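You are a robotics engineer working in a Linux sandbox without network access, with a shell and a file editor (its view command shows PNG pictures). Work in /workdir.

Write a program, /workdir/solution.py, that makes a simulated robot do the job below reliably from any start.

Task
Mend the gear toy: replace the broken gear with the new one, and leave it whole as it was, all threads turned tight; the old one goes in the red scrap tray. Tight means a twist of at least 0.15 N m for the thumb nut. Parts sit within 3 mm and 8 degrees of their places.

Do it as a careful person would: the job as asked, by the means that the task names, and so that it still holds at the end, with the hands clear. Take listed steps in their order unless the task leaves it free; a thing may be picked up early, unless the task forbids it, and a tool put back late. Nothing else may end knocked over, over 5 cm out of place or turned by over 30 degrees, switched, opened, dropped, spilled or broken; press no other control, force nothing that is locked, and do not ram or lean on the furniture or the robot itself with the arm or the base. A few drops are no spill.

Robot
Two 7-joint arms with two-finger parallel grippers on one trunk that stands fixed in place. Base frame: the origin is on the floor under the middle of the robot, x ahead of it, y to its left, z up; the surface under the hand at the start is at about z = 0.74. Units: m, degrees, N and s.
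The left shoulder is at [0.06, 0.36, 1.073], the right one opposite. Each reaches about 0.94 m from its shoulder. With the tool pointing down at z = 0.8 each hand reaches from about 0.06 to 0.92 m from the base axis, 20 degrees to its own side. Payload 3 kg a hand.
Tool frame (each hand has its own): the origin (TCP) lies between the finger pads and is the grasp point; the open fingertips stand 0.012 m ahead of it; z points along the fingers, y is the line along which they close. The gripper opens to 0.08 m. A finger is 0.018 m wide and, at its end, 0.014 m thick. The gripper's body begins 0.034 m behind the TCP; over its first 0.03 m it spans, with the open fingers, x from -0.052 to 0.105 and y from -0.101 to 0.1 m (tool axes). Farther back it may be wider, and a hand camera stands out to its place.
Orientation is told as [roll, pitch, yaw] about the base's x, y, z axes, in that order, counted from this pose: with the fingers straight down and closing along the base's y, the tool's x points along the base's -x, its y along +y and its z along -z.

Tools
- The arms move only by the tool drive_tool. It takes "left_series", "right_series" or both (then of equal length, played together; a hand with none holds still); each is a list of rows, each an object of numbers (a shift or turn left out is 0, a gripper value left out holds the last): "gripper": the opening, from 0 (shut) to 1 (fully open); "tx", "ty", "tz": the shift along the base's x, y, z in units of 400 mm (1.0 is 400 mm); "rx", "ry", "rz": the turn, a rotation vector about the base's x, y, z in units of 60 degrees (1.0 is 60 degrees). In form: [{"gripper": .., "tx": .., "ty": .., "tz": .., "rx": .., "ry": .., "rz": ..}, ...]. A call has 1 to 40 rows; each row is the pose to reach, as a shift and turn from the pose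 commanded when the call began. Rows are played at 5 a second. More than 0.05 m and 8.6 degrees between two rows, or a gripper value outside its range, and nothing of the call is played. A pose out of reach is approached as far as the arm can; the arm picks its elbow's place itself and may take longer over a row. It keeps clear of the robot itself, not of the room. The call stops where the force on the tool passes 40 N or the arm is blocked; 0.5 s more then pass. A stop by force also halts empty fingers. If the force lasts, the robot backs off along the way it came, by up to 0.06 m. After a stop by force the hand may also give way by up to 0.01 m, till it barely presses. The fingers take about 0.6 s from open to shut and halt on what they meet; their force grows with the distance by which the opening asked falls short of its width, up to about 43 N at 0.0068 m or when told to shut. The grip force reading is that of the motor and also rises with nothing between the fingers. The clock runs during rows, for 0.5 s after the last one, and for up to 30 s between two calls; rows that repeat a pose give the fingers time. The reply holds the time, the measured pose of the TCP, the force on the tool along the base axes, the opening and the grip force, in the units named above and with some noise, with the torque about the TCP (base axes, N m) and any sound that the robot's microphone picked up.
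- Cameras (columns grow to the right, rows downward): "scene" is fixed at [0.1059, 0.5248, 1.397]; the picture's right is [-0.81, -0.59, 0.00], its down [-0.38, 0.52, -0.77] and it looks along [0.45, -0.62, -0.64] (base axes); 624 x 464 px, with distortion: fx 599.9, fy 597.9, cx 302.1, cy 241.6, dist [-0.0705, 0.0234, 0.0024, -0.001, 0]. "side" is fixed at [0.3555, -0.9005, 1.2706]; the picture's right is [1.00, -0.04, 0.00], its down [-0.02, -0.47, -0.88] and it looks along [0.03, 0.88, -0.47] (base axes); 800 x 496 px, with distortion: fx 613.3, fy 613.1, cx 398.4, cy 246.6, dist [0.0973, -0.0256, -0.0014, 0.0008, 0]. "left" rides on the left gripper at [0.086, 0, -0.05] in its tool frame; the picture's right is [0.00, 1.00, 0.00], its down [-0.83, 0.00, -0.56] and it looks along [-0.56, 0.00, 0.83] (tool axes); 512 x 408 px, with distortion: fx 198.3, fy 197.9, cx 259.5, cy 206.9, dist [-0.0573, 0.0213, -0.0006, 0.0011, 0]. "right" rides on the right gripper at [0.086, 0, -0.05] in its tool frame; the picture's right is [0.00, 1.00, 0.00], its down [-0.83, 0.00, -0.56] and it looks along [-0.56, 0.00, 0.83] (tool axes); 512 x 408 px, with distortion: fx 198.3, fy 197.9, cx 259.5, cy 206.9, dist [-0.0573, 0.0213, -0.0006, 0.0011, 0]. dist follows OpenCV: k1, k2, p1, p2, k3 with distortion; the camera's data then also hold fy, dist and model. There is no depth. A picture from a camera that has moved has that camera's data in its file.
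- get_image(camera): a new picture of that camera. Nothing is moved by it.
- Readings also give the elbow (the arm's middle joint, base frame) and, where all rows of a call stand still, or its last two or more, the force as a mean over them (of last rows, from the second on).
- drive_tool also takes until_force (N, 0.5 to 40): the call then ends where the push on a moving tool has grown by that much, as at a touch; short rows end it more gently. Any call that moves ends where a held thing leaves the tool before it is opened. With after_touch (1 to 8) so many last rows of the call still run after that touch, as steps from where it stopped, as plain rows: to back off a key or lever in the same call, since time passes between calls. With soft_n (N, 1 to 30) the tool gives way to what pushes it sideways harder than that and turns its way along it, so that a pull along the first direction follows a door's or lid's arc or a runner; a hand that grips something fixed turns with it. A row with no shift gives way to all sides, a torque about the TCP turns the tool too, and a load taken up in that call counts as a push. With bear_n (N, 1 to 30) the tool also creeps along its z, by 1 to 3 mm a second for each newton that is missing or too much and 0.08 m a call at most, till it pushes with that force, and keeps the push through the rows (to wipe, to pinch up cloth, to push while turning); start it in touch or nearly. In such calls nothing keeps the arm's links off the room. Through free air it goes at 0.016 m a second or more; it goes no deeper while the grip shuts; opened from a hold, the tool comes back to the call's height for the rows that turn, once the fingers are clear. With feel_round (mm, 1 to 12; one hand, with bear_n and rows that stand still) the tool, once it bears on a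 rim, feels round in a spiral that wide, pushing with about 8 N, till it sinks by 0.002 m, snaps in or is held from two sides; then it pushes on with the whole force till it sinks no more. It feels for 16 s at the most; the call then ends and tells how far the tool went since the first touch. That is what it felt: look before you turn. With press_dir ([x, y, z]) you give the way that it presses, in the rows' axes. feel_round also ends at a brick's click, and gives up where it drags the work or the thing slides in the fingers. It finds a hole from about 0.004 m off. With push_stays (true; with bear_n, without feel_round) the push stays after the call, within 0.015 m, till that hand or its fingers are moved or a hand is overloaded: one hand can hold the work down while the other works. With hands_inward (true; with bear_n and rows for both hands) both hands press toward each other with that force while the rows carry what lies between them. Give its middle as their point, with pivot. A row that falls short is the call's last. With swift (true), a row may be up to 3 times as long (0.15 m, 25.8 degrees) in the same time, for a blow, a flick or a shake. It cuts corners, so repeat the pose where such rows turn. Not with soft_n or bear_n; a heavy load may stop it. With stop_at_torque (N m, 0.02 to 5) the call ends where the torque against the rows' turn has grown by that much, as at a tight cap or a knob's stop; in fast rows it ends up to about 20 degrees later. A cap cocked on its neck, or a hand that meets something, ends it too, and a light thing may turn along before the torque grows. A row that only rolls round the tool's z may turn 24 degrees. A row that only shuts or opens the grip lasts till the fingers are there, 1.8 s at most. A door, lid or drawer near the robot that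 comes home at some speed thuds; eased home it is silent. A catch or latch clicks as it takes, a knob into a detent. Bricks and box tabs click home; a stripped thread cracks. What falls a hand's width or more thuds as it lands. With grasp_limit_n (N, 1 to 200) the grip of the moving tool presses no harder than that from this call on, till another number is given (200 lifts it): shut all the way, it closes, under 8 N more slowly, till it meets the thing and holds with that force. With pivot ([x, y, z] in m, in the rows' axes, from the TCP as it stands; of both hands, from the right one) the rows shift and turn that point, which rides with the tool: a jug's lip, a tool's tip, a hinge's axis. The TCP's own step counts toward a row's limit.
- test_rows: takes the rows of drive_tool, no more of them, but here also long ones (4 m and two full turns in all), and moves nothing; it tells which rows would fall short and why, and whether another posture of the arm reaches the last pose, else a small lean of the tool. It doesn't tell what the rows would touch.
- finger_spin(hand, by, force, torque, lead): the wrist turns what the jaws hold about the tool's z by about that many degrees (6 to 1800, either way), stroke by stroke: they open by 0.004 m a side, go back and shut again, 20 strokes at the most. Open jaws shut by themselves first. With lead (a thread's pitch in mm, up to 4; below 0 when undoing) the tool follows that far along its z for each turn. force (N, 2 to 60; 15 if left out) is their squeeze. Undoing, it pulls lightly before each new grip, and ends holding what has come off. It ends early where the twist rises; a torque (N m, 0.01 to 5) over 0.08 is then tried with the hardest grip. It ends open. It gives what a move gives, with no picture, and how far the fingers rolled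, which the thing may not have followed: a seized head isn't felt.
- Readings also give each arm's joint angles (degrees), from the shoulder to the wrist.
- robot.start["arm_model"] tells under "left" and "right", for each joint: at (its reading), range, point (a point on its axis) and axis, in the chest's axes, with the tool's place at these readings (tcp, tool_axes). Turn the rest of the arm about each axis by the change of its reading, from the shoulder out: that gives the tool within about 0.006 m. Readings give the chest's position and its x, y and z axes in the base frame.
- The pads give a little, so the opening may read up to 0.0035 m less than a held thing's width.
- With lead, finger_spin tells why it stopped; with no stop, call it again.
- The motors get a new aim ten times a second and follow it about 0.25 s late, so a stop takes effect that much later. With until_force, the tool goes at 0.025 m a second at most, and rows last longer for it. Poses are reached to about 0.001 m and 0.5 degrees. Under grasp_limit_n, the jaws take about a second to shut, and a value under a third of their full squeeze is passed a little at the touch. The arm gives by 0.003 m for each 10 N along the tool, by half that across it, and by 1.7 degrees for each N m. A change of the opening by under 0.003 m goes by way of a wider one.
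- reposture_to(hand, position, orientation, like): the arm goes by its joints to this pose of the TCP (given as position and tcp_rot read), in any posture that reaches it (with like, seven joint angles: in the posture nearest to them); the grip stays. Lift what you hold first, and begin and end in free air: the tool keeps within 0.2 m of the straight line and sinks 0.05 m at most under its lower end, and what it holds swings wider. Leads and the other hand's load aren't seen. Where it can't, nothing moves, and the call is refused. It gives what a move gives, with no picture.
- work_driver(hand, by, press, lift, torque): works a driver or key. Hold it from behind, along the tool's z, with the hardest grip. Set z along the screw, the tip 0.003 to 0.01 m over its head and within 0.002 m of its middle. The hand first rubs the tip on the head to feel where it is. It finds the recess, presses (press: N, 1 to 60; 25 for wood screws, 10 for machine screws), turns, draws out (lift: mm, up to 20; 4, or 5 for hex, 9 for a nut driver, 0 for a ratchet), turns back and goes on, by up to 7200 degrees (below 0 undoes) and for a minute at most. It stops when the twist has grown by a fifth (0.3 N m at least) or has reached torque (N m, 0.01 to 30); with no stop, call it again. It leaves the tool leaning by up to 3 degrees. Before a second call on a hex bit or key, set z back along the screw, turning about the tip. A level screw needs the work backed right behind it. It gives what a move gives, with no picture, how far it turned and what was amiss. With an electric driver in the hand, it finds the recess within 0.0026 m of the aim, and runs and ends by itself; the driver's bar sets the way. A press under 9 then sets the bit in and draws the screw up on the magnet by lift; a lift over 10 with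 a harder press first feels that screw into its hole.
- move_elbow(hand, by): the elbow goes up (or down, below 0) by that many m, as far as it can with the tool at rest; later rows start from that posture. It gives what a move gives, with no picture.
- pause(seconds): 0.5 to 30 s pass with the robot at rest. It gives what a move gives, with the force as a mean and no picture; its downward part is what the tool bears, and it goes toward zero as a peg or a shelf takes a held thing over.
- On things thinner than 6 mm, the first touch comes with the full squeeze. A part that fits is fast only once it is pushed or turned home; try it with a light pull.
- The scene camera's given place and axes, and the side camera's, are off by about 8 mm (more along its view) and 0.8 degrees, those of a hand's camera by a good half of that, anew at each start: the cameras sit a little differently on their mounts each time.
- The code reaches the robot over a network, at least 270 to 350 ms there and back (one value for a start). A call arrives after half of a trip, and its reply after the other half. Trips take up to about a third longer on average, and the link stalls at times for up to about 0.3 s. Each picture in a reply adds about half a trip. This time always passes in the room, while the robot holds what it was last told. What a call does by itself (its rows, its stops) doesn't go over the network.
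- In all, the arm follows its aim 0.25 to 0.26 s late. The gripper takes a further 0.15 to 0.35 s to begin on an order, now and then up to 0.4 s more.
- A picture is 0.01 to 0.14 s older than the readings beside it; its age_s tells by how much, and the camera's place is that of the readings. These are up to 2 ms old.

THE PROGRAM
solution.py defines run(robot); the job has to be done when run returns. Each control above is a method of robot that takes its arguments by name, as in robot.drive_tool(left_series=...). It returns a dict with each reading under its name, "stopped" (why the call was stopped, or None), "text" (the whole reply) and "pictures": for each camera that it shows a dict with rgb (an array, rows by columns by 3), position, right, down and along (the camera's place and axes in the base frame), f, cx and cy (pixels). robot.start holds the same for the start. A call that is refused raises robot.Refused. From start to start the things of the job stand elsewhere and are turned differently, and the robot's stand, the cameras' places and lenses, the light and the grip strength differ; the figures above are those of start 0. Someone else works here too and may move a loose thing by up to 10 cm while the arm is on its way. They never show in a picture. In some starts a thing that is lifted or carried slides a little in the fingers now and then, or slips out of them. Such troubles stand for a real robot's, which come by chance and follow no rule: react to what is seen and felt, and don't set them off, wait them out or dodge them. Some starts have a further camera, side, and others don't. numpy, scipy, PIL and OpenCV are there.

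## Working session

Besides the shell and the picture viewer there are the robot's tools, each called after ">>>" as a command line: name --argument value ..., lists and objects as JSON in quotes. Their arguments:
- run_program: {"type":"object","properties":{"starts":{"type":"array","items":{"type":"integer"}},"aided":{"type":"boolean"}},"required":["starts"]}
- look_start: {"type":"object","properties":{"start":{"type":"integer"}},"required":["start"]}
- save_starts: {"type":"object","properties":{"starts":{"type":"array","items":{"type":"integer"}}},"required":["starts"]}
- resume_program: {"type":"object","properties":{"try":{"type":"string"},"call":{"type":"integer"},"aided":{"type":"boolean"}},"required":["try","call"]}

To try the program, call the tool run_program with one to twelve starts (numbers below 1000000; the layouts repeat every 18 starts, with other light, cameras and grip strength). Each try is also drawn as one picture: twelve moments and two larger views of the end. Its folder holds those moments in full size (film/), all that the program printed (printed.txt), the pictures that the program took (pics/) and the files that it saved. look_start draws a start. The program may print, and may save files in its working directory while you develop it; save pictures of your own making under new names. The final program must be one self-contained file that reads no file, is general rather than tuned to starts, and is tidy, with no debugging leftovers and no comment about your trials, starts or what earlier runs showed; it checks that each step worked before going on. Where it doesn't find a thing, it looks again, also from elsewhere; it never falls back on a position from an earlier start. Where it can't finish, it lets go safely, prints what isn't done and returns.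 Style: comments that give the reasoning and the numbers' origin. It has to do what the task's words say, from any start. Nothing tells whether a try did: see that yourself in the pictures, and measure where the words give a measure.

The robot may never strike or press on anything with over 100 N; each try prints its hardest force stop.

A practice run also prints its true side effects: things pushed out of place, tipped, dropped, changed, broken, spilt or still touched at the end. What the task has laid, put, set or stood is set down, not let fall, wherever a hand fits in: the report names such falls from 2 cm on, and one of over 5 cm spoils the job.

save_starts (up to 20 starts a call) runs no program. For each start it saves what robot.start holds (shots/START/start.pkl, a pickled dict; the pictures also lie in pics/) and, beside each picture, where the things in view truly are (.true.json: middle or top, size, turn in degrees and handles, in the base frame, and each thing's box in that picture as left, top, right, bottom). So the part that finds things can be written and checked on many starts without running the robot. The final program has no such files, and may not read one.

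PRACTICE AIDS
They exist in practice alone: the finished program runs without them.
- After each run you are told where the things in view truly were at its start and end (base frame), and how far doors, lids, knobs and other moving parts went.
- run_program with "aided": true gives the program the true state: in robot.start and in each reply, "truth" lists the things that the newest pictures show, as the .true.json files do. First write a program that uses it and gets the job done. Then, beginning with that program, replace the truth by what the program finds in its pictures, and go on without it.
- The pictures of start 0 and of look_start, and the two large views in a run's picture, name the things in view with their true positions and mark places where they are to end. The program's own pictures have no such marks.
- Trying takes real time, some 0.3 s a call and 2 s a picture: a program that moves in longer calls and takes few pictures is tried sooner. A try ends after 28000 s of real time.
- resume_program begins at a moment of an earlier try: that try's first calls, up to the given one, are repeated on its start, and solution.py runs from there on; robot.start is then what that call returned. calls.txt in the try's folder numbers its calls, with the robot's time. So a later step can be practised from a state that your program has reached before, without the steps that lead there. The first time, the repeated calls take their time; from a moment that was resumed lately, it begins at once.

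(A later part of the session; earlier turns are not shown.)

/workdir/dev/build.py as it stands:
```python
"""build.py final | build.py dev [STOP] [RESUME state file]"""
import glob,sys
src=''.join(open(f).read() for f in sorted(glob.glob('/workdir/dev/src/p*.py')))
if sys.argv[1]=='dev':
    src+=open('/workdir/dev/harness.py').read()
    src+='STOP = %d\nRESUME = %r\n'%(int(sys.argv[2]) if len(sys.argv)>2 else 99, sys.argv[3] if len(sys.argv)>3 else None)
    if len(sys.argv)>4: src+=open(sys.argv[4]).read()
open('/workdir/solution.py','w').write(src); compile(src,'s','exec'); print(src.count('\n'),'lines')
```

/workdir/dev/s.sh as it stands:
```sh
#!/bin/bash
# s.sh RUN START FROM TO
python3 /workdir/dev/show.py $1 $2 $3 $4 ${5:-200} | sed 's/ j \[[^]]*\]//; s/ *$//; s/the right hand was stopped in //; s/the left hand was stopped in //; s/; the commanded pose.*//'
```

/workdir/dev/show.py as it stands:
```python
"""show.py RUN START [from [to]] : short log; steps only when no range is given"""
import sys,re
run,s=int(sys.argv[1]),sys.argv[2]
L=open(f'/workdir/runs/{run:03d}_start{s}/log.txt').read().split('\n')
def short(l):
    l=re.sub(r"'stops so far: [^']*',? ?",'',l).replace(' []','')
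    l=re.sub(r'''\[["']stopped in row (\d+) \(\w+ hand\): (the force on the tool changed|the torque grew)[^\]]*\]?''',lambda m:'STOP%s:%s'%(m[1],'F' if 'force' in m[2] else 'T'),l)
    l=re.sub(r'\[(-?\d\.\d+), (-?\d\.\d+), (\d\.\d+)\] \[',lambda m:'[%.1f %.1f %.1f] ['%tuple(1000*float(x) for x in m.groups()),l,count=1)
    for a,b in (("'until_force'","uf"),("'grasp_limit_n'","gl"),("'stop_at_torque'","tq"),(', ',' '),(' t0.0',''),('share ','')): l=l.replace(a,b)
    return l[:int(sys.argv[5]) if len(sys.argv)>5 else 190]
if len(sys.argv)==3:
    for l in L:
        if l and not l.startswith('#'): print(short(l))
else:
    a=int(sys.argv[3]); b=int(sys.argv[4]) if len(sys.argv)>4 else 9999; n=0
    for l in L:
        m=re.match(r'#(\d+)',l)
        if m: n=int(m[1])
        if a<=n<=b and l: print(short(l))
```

```bash
cd /workdir; python3 dev/build.py final; wc solution.py; ls runs | tail -5; dev/s.sh 48 207 340 420 220
```

```text
1915 lines
 1915 11415 94347 solution.py
048_start211
048_start213
048_start215
049_start119
050_start119
#340 773s r x2 [503.8 -305.3 815.3] [-0.2 0.0 -167.2] w 0.0324 F [-0.1 -0.5 -0.7] Tz 0.0 {uf: 6}
#341 777s r x14 [504.8 -305.6 815.4] [0.2 0.0 -89.6] w 0.0255 F [-0.6 -2.2 3.7] Tz 0.02 {gl: 12 tq: 0.07}
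#342 781s r x15 [504.8 -305.1 815.2] [0.0 0.3 -166.2] w 0.0333 F [-0.6 0.0 0.1] Tz 0.01
#343 786s r x14 [504.7 -305.5 814.4] [0.2 0.3 -88.6] w 0.0253 F [1.1 1.1 -0.1] Tz 0.03 {gl: 12 tq: 0.07}
#344 789s r x14 [504.6 -304.6 815.1] [0.3 0.4 -166.6] w 0.0333 F [-0.3 0.7 -0.2] Tz -0.01
#345 794s r x14 [505.0 -305.1 814.2] [0.1 0.3 -89.0] w 0.0251 F [0.8 -2.4 0.2] Tz -0.02 {gl: 12 tq: 0.07}
#346 798s r x15 [505.5 -304.6 815.7] [0.1 0.2 -166.7] w 0.0328 F [0.4 0.5 0.4] Tz -0.04
#347 799s r x2 [503.4 -306.5 815.5] [0.1 0.2 -167.0] w 0.0328 F [0.4 -0.5 0.6] Tz 0.0 {uf: 6}
#348 801s r x2 [504.6 -305.6 816.3] [-0.1 -0.3 -167.5] w 0.0328 F [-0.2 0.6 0.3] Tz -0.05 {uf: 6}
#349 805s r x14 [504.4 -305.9 815.5] [-0.1 -0.4 -89.6] w 0.0248 F [-0.7 -1.8 3.0] Tz -0.02 {gl: 12 tq: 0.07}
#350 810s r x15 [504.4 -304.8 814.7] [-0.1 -0.4 -166.5] w 0.0329 F [-0.1 -0.1 -0.2] Tz -0.01
#351 814s r x14 [504.9 -305.4 813.9] [-0.1 -0.3 -88.8] w 0.0252 F [0.1 0.3 0.2] Tz 0.01 {gl: 12 tq: 0.07}
#352 818s r x14 [504.0 -304.5 816.0] [0.0 -0.4 -166.4] w 0.0337 F [-0.5 0.2 -0.2] Tz -0.01
#353 822s r x14 [504.6 -305.9 815.3] [0.0 -0.6 -2.1] w 0.0249 F [-0.1 -0.6 -0.3] Tz 0.09 {gl: 12 tq: 0.07} STOP11:T
#354 823s r x1 [504.6 -306.0 815.3] [-0.1 -0.6 -2.2] w 0.0327 F [0.33 0.1 0.12] Tz 0.0
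#355 826s r x10 [504.4 -305.6 815.3] [0.0 0.2 134.4] w 0.0327 F [-1.1 0.3 0.1] Tz -0.02
#356 828s r x2 [503.8 -305.5 813.4] [0.0 0.2 134.4] w 0.0327 F [0.2 -0.3 -0.8] Tz -0.07 {uf: 6}
#357 829s r x2 [503.9 -305.7 811.0] [0.3 -0.2 134.4] w 0.0327 F [-0.6 -0.3 0.2] Tz -0.01 {uf: 6}
#358 830s r x2 [504.5 -305.6 810.1] [-0.4 -0.1 134.4] w 0.0327 F [0.7 0.3 0.1] Tz -0.01 {uf: 6}
#359 832s r x2 [504.2 -306.0 810.1] [-0.3 -0.1 134.4] w 0.0251 F [-1.12 -0.58 0.57] Tz 0.01 {gl: 200}
#360 834s r x4 [504.4 -305.9 810.0] [-0.3 0.0 134.5] w 0.0251 F [-5.5 -1.9 16.4] Tz 0.0
#361 835s r x1 [504.5 -305.9 810.0] [-0.4 0.2 130.5] w 0.0251 F [-4.3 -2.2 15.0] Tz 0.13
#362 836s r x1 [504.7 -306.0 809.6] [-0.1 0.2 126.7] w 0.0252 F [-5.1 -2.9 13.2] Tz 0.13
#363 837s r x1 [504.7 -306.0 809.0] [-0.3 0.2 122.8] w 0.025 F [-3.5 -5.3 12.1] Tz 0.14
#364 838s r x1 [504.8 -306.0 808.5] [-0.2 -0.2 118.6] w 0.0249 F [-4.3 -5.6 11.8] Tz 0.1
#365 839s r x1 [504.9 -306.0 808.2] [-0.2 -0.1 114.6] w 0.0249 F [-3.7 -2.7 8.2] Tz 0.07
#366 840s r x1 [505.1 -306.3 808.2] [-0.1 0.1 110.6] w 0.0247 F [-3.1 -4.7 8.9] Tz 0.16
#367 842s r x1 [505.1 -306.3 808.2] [-0.1 0.0 106.8] w 0.0247 F [-2.3 -4.6 10.2] Tz 0.28
#368 843s r x1 [505.1 -306.2 808.2] [-0.1 0.1 102.9] w 0.0247 F [-2.8 -4.8 9.8] Tz 0.31
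#369 844s r x1 [505.1 -306.2 808.1] [-0.1 0.0 98.9] w 0.0247 F [-4.6 -2.0 8.5] Tz 0.24
#370 846s r x1 [505.0 -306.2 808.1] [-0.1 0.0 98.7] w 0.0325 F [-0.08 -0.37 0.32] Tz 0.01
#371 847s r x2 [504.4 -305.0 812.9] [-0.1 0.0 98.3] w 0.0325 F [0.0 0.1 0.1] Tz 0.01
#372 849s r x4 [503.8 -304.6 857.7] [-0.1 0.0 98.2] w 0.0325 F [0.3 0.5 -0.2] Tz 0.01
== 11 push the crank home call 372 real 1260 cpu 33
   grip crank left lean part -0 world -0 h 14 w 21 resid 0 awk 0.0
#373 852s r x10 [466.8 -469.7 930.8] [-0.2 -0.3 76.2] w 0.0325 F [-0.8 0.6 0.0] Tz -0.01
#374 857s l x21 [424.9 -23.7 813.7] [0.1 0.1 -70.3] w 0.0374 F [0.3 -0.8 1.1] Tz 0.0
#375 pic41 left
   measure crank True 0.72 (426.0 -24.3 749.0 y-70.2) change (0.6 0.5 0.0 y-0.0) TRUE [0.429 -0.034] y-70.0 t0 z[0.749 0.793]
#376 860s l x9 [425.4 -24.3 776.3] [0.2 0.1 -70.3] w 0.0374 F [-0.3 -0.6 -0.4] Tz -0.01 {uf: 6}
#377 862s l x2 [426.6 -24.1 771.2] [-0.1 -0.3 -69.8] w 0.0374 F [0.7 -0.4 0.7] Tz 0.01 {uf: 6}
#378 863s l x2 [426.2 -24.7 768.8] [-0.3 0.3 -70.3] w 0.0374 F [0.8 -0.9 0.5] Tz 0.01 {uf: 6}
#379 864s l x2 [426.1 -23.6 768.8] [0.2 0.1 -70.3] w 0.0374 F [-0.3 -0.4 0.2] Tz 0.01 {uf: 6}
#380 866s l x2 [426.1 -23.9 768.5] [0.0 -0.2 -70.3] w 0.0213 F [-0.08 -0.11 -0.01] Tz -0.01 {gl: 25}
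#381 868s l x5 [425.9 -24.1 785.6] [0.0 -0.2 -70.3] w 0.0205 F [0.2 0.4 0.1] Tz 0.0 {uf: 3}
#382 870s r x7 [380.5 -629.9 930.2] [0.0 0.2 51.1] w 0.0325 F [0.1 1.4 0.6] Tz -0.02
#383 874s l x15 [462.1 -187.2 852.5] [0.3 -0.2 -55.1] w 0.0205 F [0.8 -0.2 0.2] Tz -0.01
#384 pic42 left
   hold crank 0.50 in tool [ 2.  -0.2 29.9] was [-0.3  0.  19.5] turned [-0.   1.5  4.2] (461.0 -185.7 822.6 y-59.2 t1.6) TRUE [0.47 -0.2] y-61.0 t18 z[0.809 0.865]
   measure toy True 0.78 (477.8 -226.4 749.0 y-70.5) change (0.4 1.2 0.0 y0.1) TRUE [0.477 -0.226] y-71.0 t0 z[0.749 0.805]
#385 876s l x2 [462.2 -187.2 852.3] [0.3 -0.2 -55.1] w 0.0205 F [0.18 0.37 0.06] Tz 0.01 {gl: 200}
#386 878s l x2 [464.0 -186.5 857.6] [-0.4 -1.5 -51.3] w 0.0205 F [-0.1 0.0 1.0] Tz -0.02
#387 880s l x3 [464.8 -187.6 851.0] [0.0 -1.8 -50.7] w 0.0205 F [0.6 0.3 -0.5] Tz -0.01 {uf: 6}
#388 881s l x3 [464.8 -187.6 844.4] [0.0 -1.8 -51.3] w 0.0205 F [-0.4 -0.1 0.0] Tz 0.0 {uf: 6}
#389 882s l x2 [464.9 -187.6 841.7] [0.0 -1.8 -51.2] w 0.0205 F [0.0 0.6 -1.1] Tz 0.0 {uf: 6}
#390 885s l x9 [464.6 -187.3 833.0] [0.0 -1.8 -51.2] w 0.0205 F [-0.7 0.1 0.4] Tz 0.0 {uf: 4} STOP8:F
#391 887s l x14 [465.4 -187.9 831.8] [-0.4 -2.4 -50.8] w 0.0208 F [-1.9 2.8 2.6] Tz -0.02 {uf: 18} STOP7:F
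#392 889s l x7 [464.4 -187.3 836.8] [-0.3 -1.7 -50.8] w 0.0208 F [-1.0 -0.3 0.6] Tz -0.01 {uf: 2}
#393 893s l x14 [465.4 -187.9 830.6] [-0.2 -2.1 -50.8] w 0.0206 F [0.3 0.0 3.9] Tz 0.01 {uf: 25} STOP11:F
#394 894s l x7 [465.2 -187.0 831.6] [-0.2 -2.1 -50.8] w 0.0206 F [-0.4 0.3 1.3] Tz 0.03 {uf: 2} STOP4:F
#395 896s l x7 [465.1 -187.6 830.6] [-0.1 -2.0 -50.8] w 0.0206 F [-0.2 0.2 1.7] Tz -0.02 {uf: 8} STOP4:F
#396 898s l x1 [465.1 -187.7 830.6] [-0.1 -2.0 -50.8] w 0.0373 F [-0.24 0.24 0.06] Tz 0.01
#397 899s l x4 [465.0 -187.1 874.8] [-0.1 -2.0 -50.8] w 0.0373 F [-0.9 -0.2 -0.2] Tz 0.0
#398 pic43 left
   measure toy True 0.56 (477.6 -226.3 749.0 y-70.6) change (-0.2 -0.1 0.0 y-0.1) TRUE [0.477 -0.226] y-71.0 t0 z[0.749 0.805]
== 12 push the flower wheel home call 398 real 1323 cpu 34
   grip flower wheel right lean part -0 world -0 h 34 w 21 resid 0 awk 0.0
#399 904s l x14 [423.1 151.0 931.6] [-0.3 0.3 -27.5] w 0.0373 F [-0.3 -0.3 1.0] Tz 0.0
#400 908s r x16 [500.6 -487.9 833.7] [0.0 0.1 109.2] w 0.0376 F [0.4 0.1 0.0] Tz 0.03
#401 pic44 right
   measure flower wheel True 0.93 (500.6 -487.1 749.0 y-55.8) change (-0.2 0.6 0.0 y-0.2) TRUE [0.502 -0.489] y-56.0 t0 z[0.749 0.787]
#402 911s r x9 [499.5 -487.0 796.5] [0.0 0.1 109.2] w 0.0376 F [0.1 1.0 0.3] Tz 0.0 {uf: 6}
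#403 913s r x3 [500.5 -487.1 791.2] [0.0 0.1 109.2] w 0.0376 F [0.5 -0.5 0.3] Tz 0.01 {uf: 6}
#404 914s r x2 [500.7 -487.6 788.5] [-0.2 -0.3 109.2] w 0.0376 F [-0.9 -0.5 0.3] Tz 0.01 {uf: 6}
#405 915s r x2 [500.9 -486.4 788.4] [0.0 0.1 109.2] w 0.0376 F [-0.4 -0.2 -0.3] Tz 0.0 {uf: 6}
#406 917s r x2 [500.9 -486.4 788.4] [0.0 0.1 109.2] w 0.02 F [-0.27 -0.04 0.45] Tz 0.01 {gl: 25}
#407 919s r x5 [500.2 -487.3 805.0] [0.0 0.1 109.2] w 0.02 F [-0.1 0.2 -0.5] Tz 0.03 {uf: 3}
#408 924s r x19 [491.8 -265.2 874.2] [0.2 -0.2 109.1] w 0.02 F [0.3 1.3 0.0] Tz 0.0
#409 pic45 right
   hold flower wheel 0.74 in tool [ 0.8  0.1 39.7] was [ 0.5  0.  39.4] turned [-0.1  0.9  0.4] (491.8 -265.9 834.5 y-56.4 t0.7) TRUE [0.493 -0.267] y-56.0 t1 z[0.833 0.874]
   measure toy True 0.88 (477.3 -226.1 749.0 y-70.7) change (-0.2 -0.3 0.0 y-0.0) TRUE [0.477 -0.226] y-71.0 t0 z[0.749 0.805]
#410 926s r x2 [491.8 -265.5 874.1] [0.2 -0.2 109.1] w 0.02 F [-0.13 0.31 -0.22] Tz -0.03 {gl: 200}
#411 927s r x2 [490.7 -265.6 867.5] [-0.1 -0.6 109.6] w 0.02 F [0.4 0.3 0.4] Tz -0.02
#412 929s r x3 [491.7 -266.6 859.4] [-0.1 -0.6 109.6] w 0.02 F [-0.4 0.2 -0.3] Tz 0.02 {uf: 6}
#413 930s r x2 [490.9 -264.8 854.9] [-0.3 -1.0 109.6] w 0.02 F [0.6 -0.1 0.1] Tz 0.02 {uf: 6}
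#414 931s r x2 [491.1 -265.6 851.1] [-0.1 -0.6 109.6] w 0.02 F [0.1 -0.7 -0.6] Tz 0.0 {uf: 6}
#415 933s r x2 [490.9 -264.9 852.0] [-0.3 -1.1 109.5] w 0.02 F [1.2 -0.3 0.1] Tz -0.02 {uf: 6}
#416 935s r x9 [491.7 -265.3 836.6] [-0.3 -0.9 109.5] w 0.02 F [0.5 -2.3 -0.2] Tz -0.01 {uf: 4} ['heard: snap']
#417 937s r x14 [491.7 -265.3 836.6] [-0.3 -1.0 109.5] w 0.02 F [-0.5 -1.0 1.9] Tz 0.01 {uf: 18} STOP4:F
#418 938s r x7 [491.3 -265.5 836.7] [-0.4 -1.0 109.5] w 0.02 F [1.0 0.6 -0.3] Tz -0.02 {uf: 2} STOP2:F
#419 940s r x7 [491.5 -265.4 836.6] [-0.3 -1.0 109.5] w 0.02 F [-1.3 -0.3 0.5] Tz 0.02 {uf: 8} STOP3:F
#420 941s r x1 [491.6 -265.3 836.6] [-0.3 -1.0 109.5] w 0.037 F [0.13 -0.38 0.02] Tz 0.01
```

```bash
cd /workdir; wc dev/src/*; cat dev/src/p7_job.py
```

```text
  101   312  2663 dev/src/p1_geometry.py
  103   668  4543 dev/src/p2_shapes.py
  388  2525 20447 dev/src/p3_vision.py
  232  1299 11241 dev/src/p4_hand.py
  168  1090  8120 dev/src/p5_room.py
  547  3311 28416 dev/src/p6_bench.py
  376  2210 18917 dev/src/p7_job.py
 1915 11415 94347 total
# ---------------------------------------------------------------------------
# The job. Each step goes on from wherever its part is, so it can be tried again.
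# ---------------------------------------------------------------------------

TRIES = 8
PITCH = 1 * MM  # of the M6 studs
THREAD = 6 * MM  # a nut has six turns to run from the thread's start to the cover
NEARLY_DOWN = 1.5 * MM  # by count of turns or by eye, a nut's height is known to about 1 mm
STROKE = 2 * Hand.WRIST_ROOM
NUT_OPENING = 0.033  # wider fingers would catch on the cover's ribs as the wrist turns back


class Job(Bench):
    def steps(self):
        """What there is to do, in the order of the leaflet: first backwards, then forwards."""
        steps = [("find the things", self.survey)]
        steps += [(f"pull off the {part.name}", self.pull_off, part)
                  for part in (self.flower, self.crank)]
        steps += [("unscrew a thumb nut", self.unscrew, nut) for nut in self.nuts[::-1]]
        steps += [("lift off the cover", self.uncover),
                  ("put the broken gear in the tray", self.scrap),
                  ("fit the new gear", self.fit_gear),
                  ("put the cover back", self.fit_cover)]
        steps += [("screw a thumb nut tight", self.screw_on, nut) for nut in self.nuts]
        steps += [(f"push the {part.name} home", self.push_on, part)
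                  for part in (self.crank, self.flower)]
        return steps + [("look the toy over", self.look_over)]

    def attempt(self, step, *arguments):
        """Do a step; after a trouble, lift the hands, look for what is missing and try again."""
        for tries in range(1, TRIES + 1):
            try:
                if tries > 1:
                    self.clear_hands()
                self.unwind()
                while self.lost:
                    self.find(self.lost[0])
                    del self.lost[0]
                return step(*arguments)
            except Trouble as trouble:
                if tries == TRIES:
                    raise
                print(f"Trying again: {trouble}.")
                if isinstance(trouble, Missing) and trouble.thing not in self.lost:
                    self.lost.append(trouble.thing)

    def let_go(self):
        """Set down what the hands hold and move them clear."""
        self.clear_hands()
        for part in self.parts:
            if isinstance(part.carrier, Hand):
                self.park(part)
        self.withdraw()

    # Taking the toy apart

    def pulling(self, part):
        """For pulling off the crank or flower: the puller, and in the toy's frame both tools.

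        Their catches hold more than the toy weighs, so the other hand presses on the other
        shaft, 84 mm away. The hands only fit side by side when they lean apart.
        """
        end = np.sign(part.seat[0, 3])
        puller = self.hands[int(end * self.toy.pose[1, 0] < 0)]
        # The leaning fingertips bear on the crank's hub, or on the cover astride the bare shaft.
        # On the hub there is room to lean away from the robot too, which parts the forearms.
        height, asides = (0.0925, (28, 24, 20)) if part is self.flower else (0.060, (0,))
        obstacles, choices = self.obstacles(but=self.toy), []
        for lean, aside in itertools.product((32, 30, 28, 26), asides):
            press = (shift(-end * 0.042, 0, height) @ turn(x=-aside * np.sign(self.toy.pose[0, 1]))
                     @ tool_pose((0, 0, 0), 90 - 90 * end, lean))
            cost = self.awkwardness(self.other(puller), self.toy.pose @ press, 0, obstacles)
            choices.append((cost - 3 * lean - 0.4 * aside, lean, press))
        _, lean, press = cheapest(choices)
        yaw = 0 if part is self.crank else 180 - heading(part.seat)
        grip = part.seat @ part.grip_pose(yaw, 50 - lean)
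        if part is self.flower:
            grip = raised(grip, 2.5 * MM)  # the leaning pads' corners have to clear the petals
        return puller, grip, press

    def pull_off(self, part):
        if part.carrier is self.toy:
            puller, _, press = self.pulling(part)
            holder = self.other(puller)
            opening = 0 if part is self.flower else 0.015
            self.come_to(holder, self.toy, tool_pose((press[0, 3], 0, 0.14), tool_yaw(press)), 0.08)
            press = self.toy.pose @ press
            self.travel(holder, raised(press, 0.04), opening)
            holder.approach(raised(press, 0.005))
            if not holder.push_down(0.011, 3):
                raise Missing(self.toy)
            holder.bear([row()] * 5, 20, push_stays=True)

            self.travel(puller, raised(self.toy.pose @ self.pulling(part)[1], HOVER), part.opening,
                        beside=True)
            self.refine(puller.look(), self.toy, (2, 2, 0, 0, 0, 1))
            puller.approach(self.toy.pose @ self.pulling(part)[1])
            part.carrier, part.local = puller, self.take(puller, part, 200)
            # The holder's load may stop the pull just as the catch lets go; a light one follows.
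            if puller.rise(0.035, 0.005) and puller.rise(0.03, 0.005, until_force=3):
                part.carrier, part.local = self.toy, part.seat
                raise Trouble(f"the {part.name} doesn't come off")
            # The hands part before the holder rises, or they would come too near each other.
            puller.glide(shift(*self.toy.pose[:3, 0] * np.sign(part.seat[0, 3]) * 0.03) @ puller.pose)
            holder.glide(raised(backed(holder.pose, 0.04), 0.03))
        # The flower mustn't stand where the hands go next.
        tools = self.pulling(self.crank)[1:] if part is self.flower else ()
        self.park(part, [carried(self.toy.pose @ tool, hand_skin(36)) for tool in tools])

    def over_stud(self, nut):
        """Where the TCP turns a nut. It grips a loose one fully, and a seated one by its top."""
        return carried(self.toy.pose @ nut.seat, (0, 0, nut.grip + THREAD))

    def across(self, hand, nut, off):
        """The tool's pose at a nut, closing this many degrees off the toy's width."""
        poses = [tool_pose(self.over_stud(nut), heading(self.toy.pose) + off + flip)
                 for flip in (0, 180)]
        return min(poses, key=lambda pose: abs(hand.wrist(pose)))

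    def reach_nut(self, nut):
        """Put a hand round a nut on its stud and see how far up it stands; gives the hand."""
        def cost(hand):
            pose = self.across(hand, nut, -25)
            return hand.strain(pose) + hand.strain(raised(pose, HOVER)) + apart(hand.pose, pose)

        hand = min(self.hands, key=cost)
        hover = raised(self.across(hand, nut, -25), HOVER)
        view = self.come_to(hand, self.toy, inverse(self.toy.pose) @ hover, NUT_OPENING)
        seat = self.toy.pose @ nut.seat
        share, pose = likeliest(settle([view], nut.shape, raised(seat, height), (0.7, 0.7, 3, 0, 0, 0))
                                for height in (0, THREAD / 2, THREAD))
        if share < SEEN:
            raise Missing(nut)
        height = min(pose[2, 3] - seat[2, 3], THREAD)
        nut.local = raised(nut.seat, height * (height > NEARLY_DOWN))
        hand.approach(self.across(hand, nut, -25))
        return hand

    def wrench(self, hand, nut, angle, enough=np.inf):
        """Turn a seated nut with the hardest grip; tells whether its twist rose to enough.

        The fingers go 5 mm deeper for it, where they keep clear of the cover's ribs only across
        the toy. They also bear down, with about 15 N, or the toy would turn on the mat.
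        """
        way = np.sign(angle)
        start = self.across(hand, nut, -way * 25)
        hand.follow(hand.route(start, hand.pose[2, 3], 0), NUT_OPENING)
        hand.approach(raised(start, -0.005))
        self.take(hand, nut, 200)
        hand.drive([row((0, 0, -1.25 * MM * k)) for k in (1, 2, 3, 4)])
        # The torque jitters while the wrist turns, so it is read at rest, as a mean of three.
        twists = [0, 0, 0]
        while len(twists) - 3 < abs(angle) / 4 and np.mean(twists[-3:]) < enough:
            hand.drive([row(swing=(0, 0, way * 4))])
            twists.append(-way * hand.read("ft_torque")[2])
        hand.drive([row(opening=NUT_OPENING)])
        hand.glide(tool_pose(place(start), tool_yaw(hand.pose)))
        return np.mean(twists[-3:]) >= enough

    def wind_back(self, hand, nut, way):
        """Open and turn the wrist to where a stroke begins; way is 1 to undo and -1 to do up."""
        point = self.over_stud(nut)
        start = tool_pose(point, hand.yaw_at(point, -way * hand.sign * Hand.WRIST_ROOM))
        angle = hand.sign * (hand.wrist(start) - hand.wrist(hand.pose))
        count = int(abs(angle) / Hand.ROLL) + 1
        step = (0, 0, point[2] - hand.pose[2, 3])
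        if hand.drive([row(opening=NUT_OPENING), row(step)]
                      + [row(step, (0, 0, angle * (k + 1) / count)) for k in range(count)]):
            raise Trouble("a finger caught on the toy")
        if apart(hand.pose, start) > 1.2 * MM:
            hand.approach(start)

    def stroke(self, hand, nut, way, **options):
        """Turn a nut as far as the wrist goes; gives why the turn was stopped, or None.

        The grip is too light to drag the toy round, and the hand follows the thread.
        """
        def height_after(angle):
            return np.clip(self.gap(nut) + way * PITCH * angle / 360, 0, THREAD)

        self.wind_back(hand, nut, way)
        before = hand.wrist(hand.pose)
        rows = [row((0, 0, height_after(angle) - self.gap(nut)), (0, 0, way * angle))
                for angle in [*np.linspace(0, STROKE, 13)[1:], STROKE]]
        stopped = hand.drive([row(opening=0)] + rows, grasp_limit_n=12, **options)
        if abs(hand.width - nut.width) > 0.003:
            raise Trouble("the thumb nut isn't between the fingers")
        nut.local = raised(nut.seat, height_after(abs(hand.wrist(hand.pose) - before)))
        return stopped

    def run_off(self, nut):
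        """Loosen a nut, turn it off its thread and lift it."""
        hand = self.reach_nut(nut)
        if self.gap(nut) < NEARLY_DOWN:
            self.wrench(hand, nut, 48)
        for _ in range(12):
            self.stroke(hand, nut, 1)
            if self.gap(nut) > THREAD - 0.1 * MM:
                # A light pull tells whether it is off the thread.
                rest = hand.pose
                local = inverse(rest) @ nut.pose
                if not hand.rise(0.012, 0.002, until_force=2):
                    nut.carrier, nut.local = hand, shift(y=-local[1, 3]) @ local
                    return
                hand.glide(rest)
        raise Trouble("the thumb nut doesn't come off")

    def unscrew(self, nut):
        if nut.carrier is self.toy:
            self.run_off(nut)
        self.park(nut)

    def uncover(self):
        cover = self.cover
        if cover.carrier is self.toy:
            # It is too long to turn far, so the grip has to suit a place on the mat.
            cost, *choice = cheapest(
                (hand.strain(cover.pose @ grip) + self.effort(hand, hand.pose, cover.pose @ grip)
                 + self.parking(hand, cover, grip)[0], hand, grip)
                for hand in self.hands for grip in map(cover.grip_pose, cover.grip_turns)
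                if np.isfinite(hand.strain(cover.pose @ grip)))
            if np.isinf(cost):
                raise self.no_room(cover)
            self.lift(choice[0], cover, choice[1])
        self.park(cover)

    def scrap(self):
        gear = self.old_gear
        inside = inverse(self.tray.pose) @ gear.pose
        if not isinstance(gear.carrier, Hand) and (np.abs(place(inside)) < [0.04, 0.03, 0.02]).all():
            gear.put(gear.pose, self.tray)
            return
        hand, target = self.pick_up_for(gear, [self.tray.pose @ level((0, 0, 0.004), angle)
                                               for angle in range(0, 360, 30)])
        inside = inverse(self.tray.pose) @ target
        self.come_to(hand, self.tray, raised(inside @ inverse(gear.local), HOVER))
        self.set_down(hand, gear, self.tray.pose @ inside, self.tray)

    # Putting it together

    def bring(self, part, angles=(0,), aside=0):
        """Hold a part over its seat, turned by the easiest of the angles; gives the hand.

        The hand looks at the toy from there, or from this far aside if the part is in the way.
        """
        hand, target = self.pick_up_for(part, [spun(self.toy.pose @ part.seat, angle)
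                                               for angle in angles])
        part.seat, grip = inverse(self.toy.pose) @ target, inverse(part.local)
        hovers = [shift(y=side * aside) @ raised(part.seat @ grip, part.entry + 0.025)
                  for side in (-1, 1)]
        obstacles = self.obstacles()
        hover = min(hovers, key=lambda pose: self.effort(hand, hand.pose, self.toy.pose @ pose)
                    + self.awkwardness(hand, self.toy.pose @ pose, part.opening, obstacles))
        return hand, self.come_to(hand, self.toy, hover)

    def gap(self, part):
        """How far a held part is above its seat."""
        return part.pose[2, 3] - (self.toy.pose @ part.seat)[2, 3]

    def lower_on(self, hand, part, force, rest=0):
        """Lower a part on its shafts until it is rest above its seat; feel round if it jams."""
        goal = self.toy.pose @ part.seat @ inverse(part.local)
        hand.glide(raised(goal, part.entry + 0.02))
        hand.approach(raised(goal, part.entry + 0.004))
        hand.push_down(self.gap(part) - rest + 0.004, force)
        # A hole drops on from about 1 mm off; a part that misses stands at least 4 mm too high.
        for radius in (1.5 * MM, 2.7 * MM):
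            if self.gap(part) < rest + 2.5 * MM:
                return
            if part is self.new_gear and self.gap(part) < 0.008:
                # It is on its pin, but tooth stands on tooth.
                hand.bear([row(swing=(0, 0, angle))
                           for angle in (2, 4, 6, 8, 4, 0, -2, -4, -6, -8, -4, 0)], 5)
            else:
                hand.circle(radius)
            hand.push_down(max(self.gap(part) - rest, 0) + 0.004, force)
        # A part that won't lift off again is on, and has only slid in the fingers.
        if self.gap(part) >= rest + 2.5 * MM and not hand.rise(
                part.entry + 0.01 - self.gap(part), 0.003, until_force=3):
            self.park(part)
            raise Trouble(f"the {part.name} didn't go on")

    def leave(self, hand, part):
        """Let go of a seated part, and see where the toy is after that."""
        part.carrier, part.local = self.toy, part.seat
        hand.open(part.opening)
        hand.rise(HOVER)
        view = hand.look()
        self.measure(view, self.toy)
        return view

    def fit_gear(self):
        gear = self.new_gear
        if gear.carrier is self.toy:
            return  # a closer look has shown that it is in its place after all
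        hand, view = self.bring(gear, np.arange(16) * 22.5)
        # Teeth mesh when 16 times its turn and 12 times a neighbour's add up to half a tooth.
        for small in self.small_gears:
            self.refine(view, small, (0.5, 0.5, 0, 0, 0, 10))
        phase = np.angle(sum(np.exp(1j * np.radians(180 - 12 * heading(small.local)))
                             for small in self.small_gears), deg=True) / 16
        gear.seat = spun(gear.seat, wrap(phase - heading(gear.seat), 22.5))
        self.lower_on(hand, gear, 6)
        if not self.refine(self.leave(hand, gear), gear, (0.5, 0.5, 0, 0, 0, 10)):
            raise Missing(gear)
        # If it has turned its neighbours, the crank and the flower go on turned with them.
        turned = -16 / 12 * wrap(heading(gear.local) - heading(gear.seat))
        for part in (self.crank, self.flower):
            part.seat = spun(part.seat, turned)

    def fit_cover(self):
        hand, _ = self.bring(self.cover, aside=0.08)
        self.lower_on(hand, self.cover, 5)
        self.leave(hand, self.cover)

    def screw_on(self, nut):
        if nut.carrier is self.toy:
            hand = self.reach_nut(nut)  # an earlier attempt has left it somewhere on its thread
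        else:
            hand, _ = self.bring(nut, range(0, 360, 30))
            self.lower_on(hand, nut, 3, THREAD)
            nut.carrier, nut.local = self.toy, raised(nut.seat, THREAD)
        for _ in range(13):
            # Running free, the nut takes about 0.01 N m.
            if self.stroke(hand, nut, -1, stop_at_torque=0.07) and self.gap(nut) < NEARLY_DOWN:
                hand.open(NUT_OPENING)
                # 0.15 N m is asked for; the fingers slip over the lobes from about 0.3.
                if any(self.wrench(hand, nut, -72, twist) for twist in (0.26, 0.23, 0.2)):
                    nut.local = nut.seat
                    hand.rise(HOVER)
                    return
        self.clear_hands()
        self.run_off(nut)  # it hasn't caught the thread well, and has to be set on anew
        raise Trouble("the thumb nut didn't get tight")

    def push_on(self, part):
        """Set the crank or flower lightly on its shaft, push it over its catch and tug at it."""
        if part.carrier is self.toy:
            hand, grip = self.best_grip(part)
            self.reach_for(hand, part, grip, 200)
        else:
            hand, _ = self.bring(part)
            hand.shut(200)
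            self.lower_on(hand, part, 4, 0.004)
        part.carrier, part.local = self.toy, part.seat
        # The catch takes at about 10 N and has 1.3 mm of play; 2 N is half the toy's weight.
        for force in (18, 25):
            if hand.push_down(0.025, force) and hand.rise(0.005, 0.001, until_force=2):
                hand.push_down(0.01, 8)
                self.leave(hand, part)
                return
        raise Trouble(f"the {part.name} isn't fast")

    def look_over(self):
        """See from above that the toy stands whole, and move the hands clear."""
        hand = self.nearest_hand(place(self.toy.pose))
        point = hand.within_reach(carried(self.toy.pose, (0, 0, 0.15)))
        above = tool_pose(point, hand.yaw_at(point, -Hand.WRIST_MIDDLE))
        self.come_to(hand, self.toy, inverse(self.toy.pose) @ above, 0.08)
        self.withdraw()


def run(robot):
    job = Job(robot)
    steps = job.steps()
    for index, (_, *step) in enumerate(steps):
        try:
            job.attempt(*step)
        except Exception as trouble:  # whatever it is, the hands mustn't stay on the toy
            print(f"Giving up: {trouble}. Not done: {'; '.join(step[0] for step in steps[index:])}.")
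            try:
                job.let_go()
            except Trouble as further:
                print(f"The hands may not be clear: {further}.")
            return
    print("The toy is mended, and the broken gear is in the scrap tray.")
```

```bash
cd /workdir; ls runs/048_start207 runs/048_start207/film | head -50; grep -n "snap\|click" runs/048_start207/log.txt | cut -c1-200
```

```text
runs/048_start207:
calls.txt
film
film.png
log.txt
pics
printed.txt
solution.py
start.pkl
state00.pkl
state01.pkl
state02.pkl
state03.pkl
state04.pkl
state05.pkl
state06.pkl
state07.pkl
state08.pkl
state09.pkl
state10.pkl
state11.pkl
state12.pkl
state13.pkl
views.pkl

runs/048_start207/film:
00_0s.png
01_38s.png
02_83s.png
03_108s.png
04_158s.png
05_223s.png
06_322s.png
07_447s.png
08_614s.png
09_721s.png
10_849s.png
11_951s.png
487:#416 935s r x9 [0.4917, -0.2653, 0.8366] [-0.3, -0.9, 109.5] w 0.02 F [0.5, -2.3, -0.2] Tz -0.01 j [-32, 14, 40, 148, -83, 137] {'until_force': 4} ['heard: snap']
```

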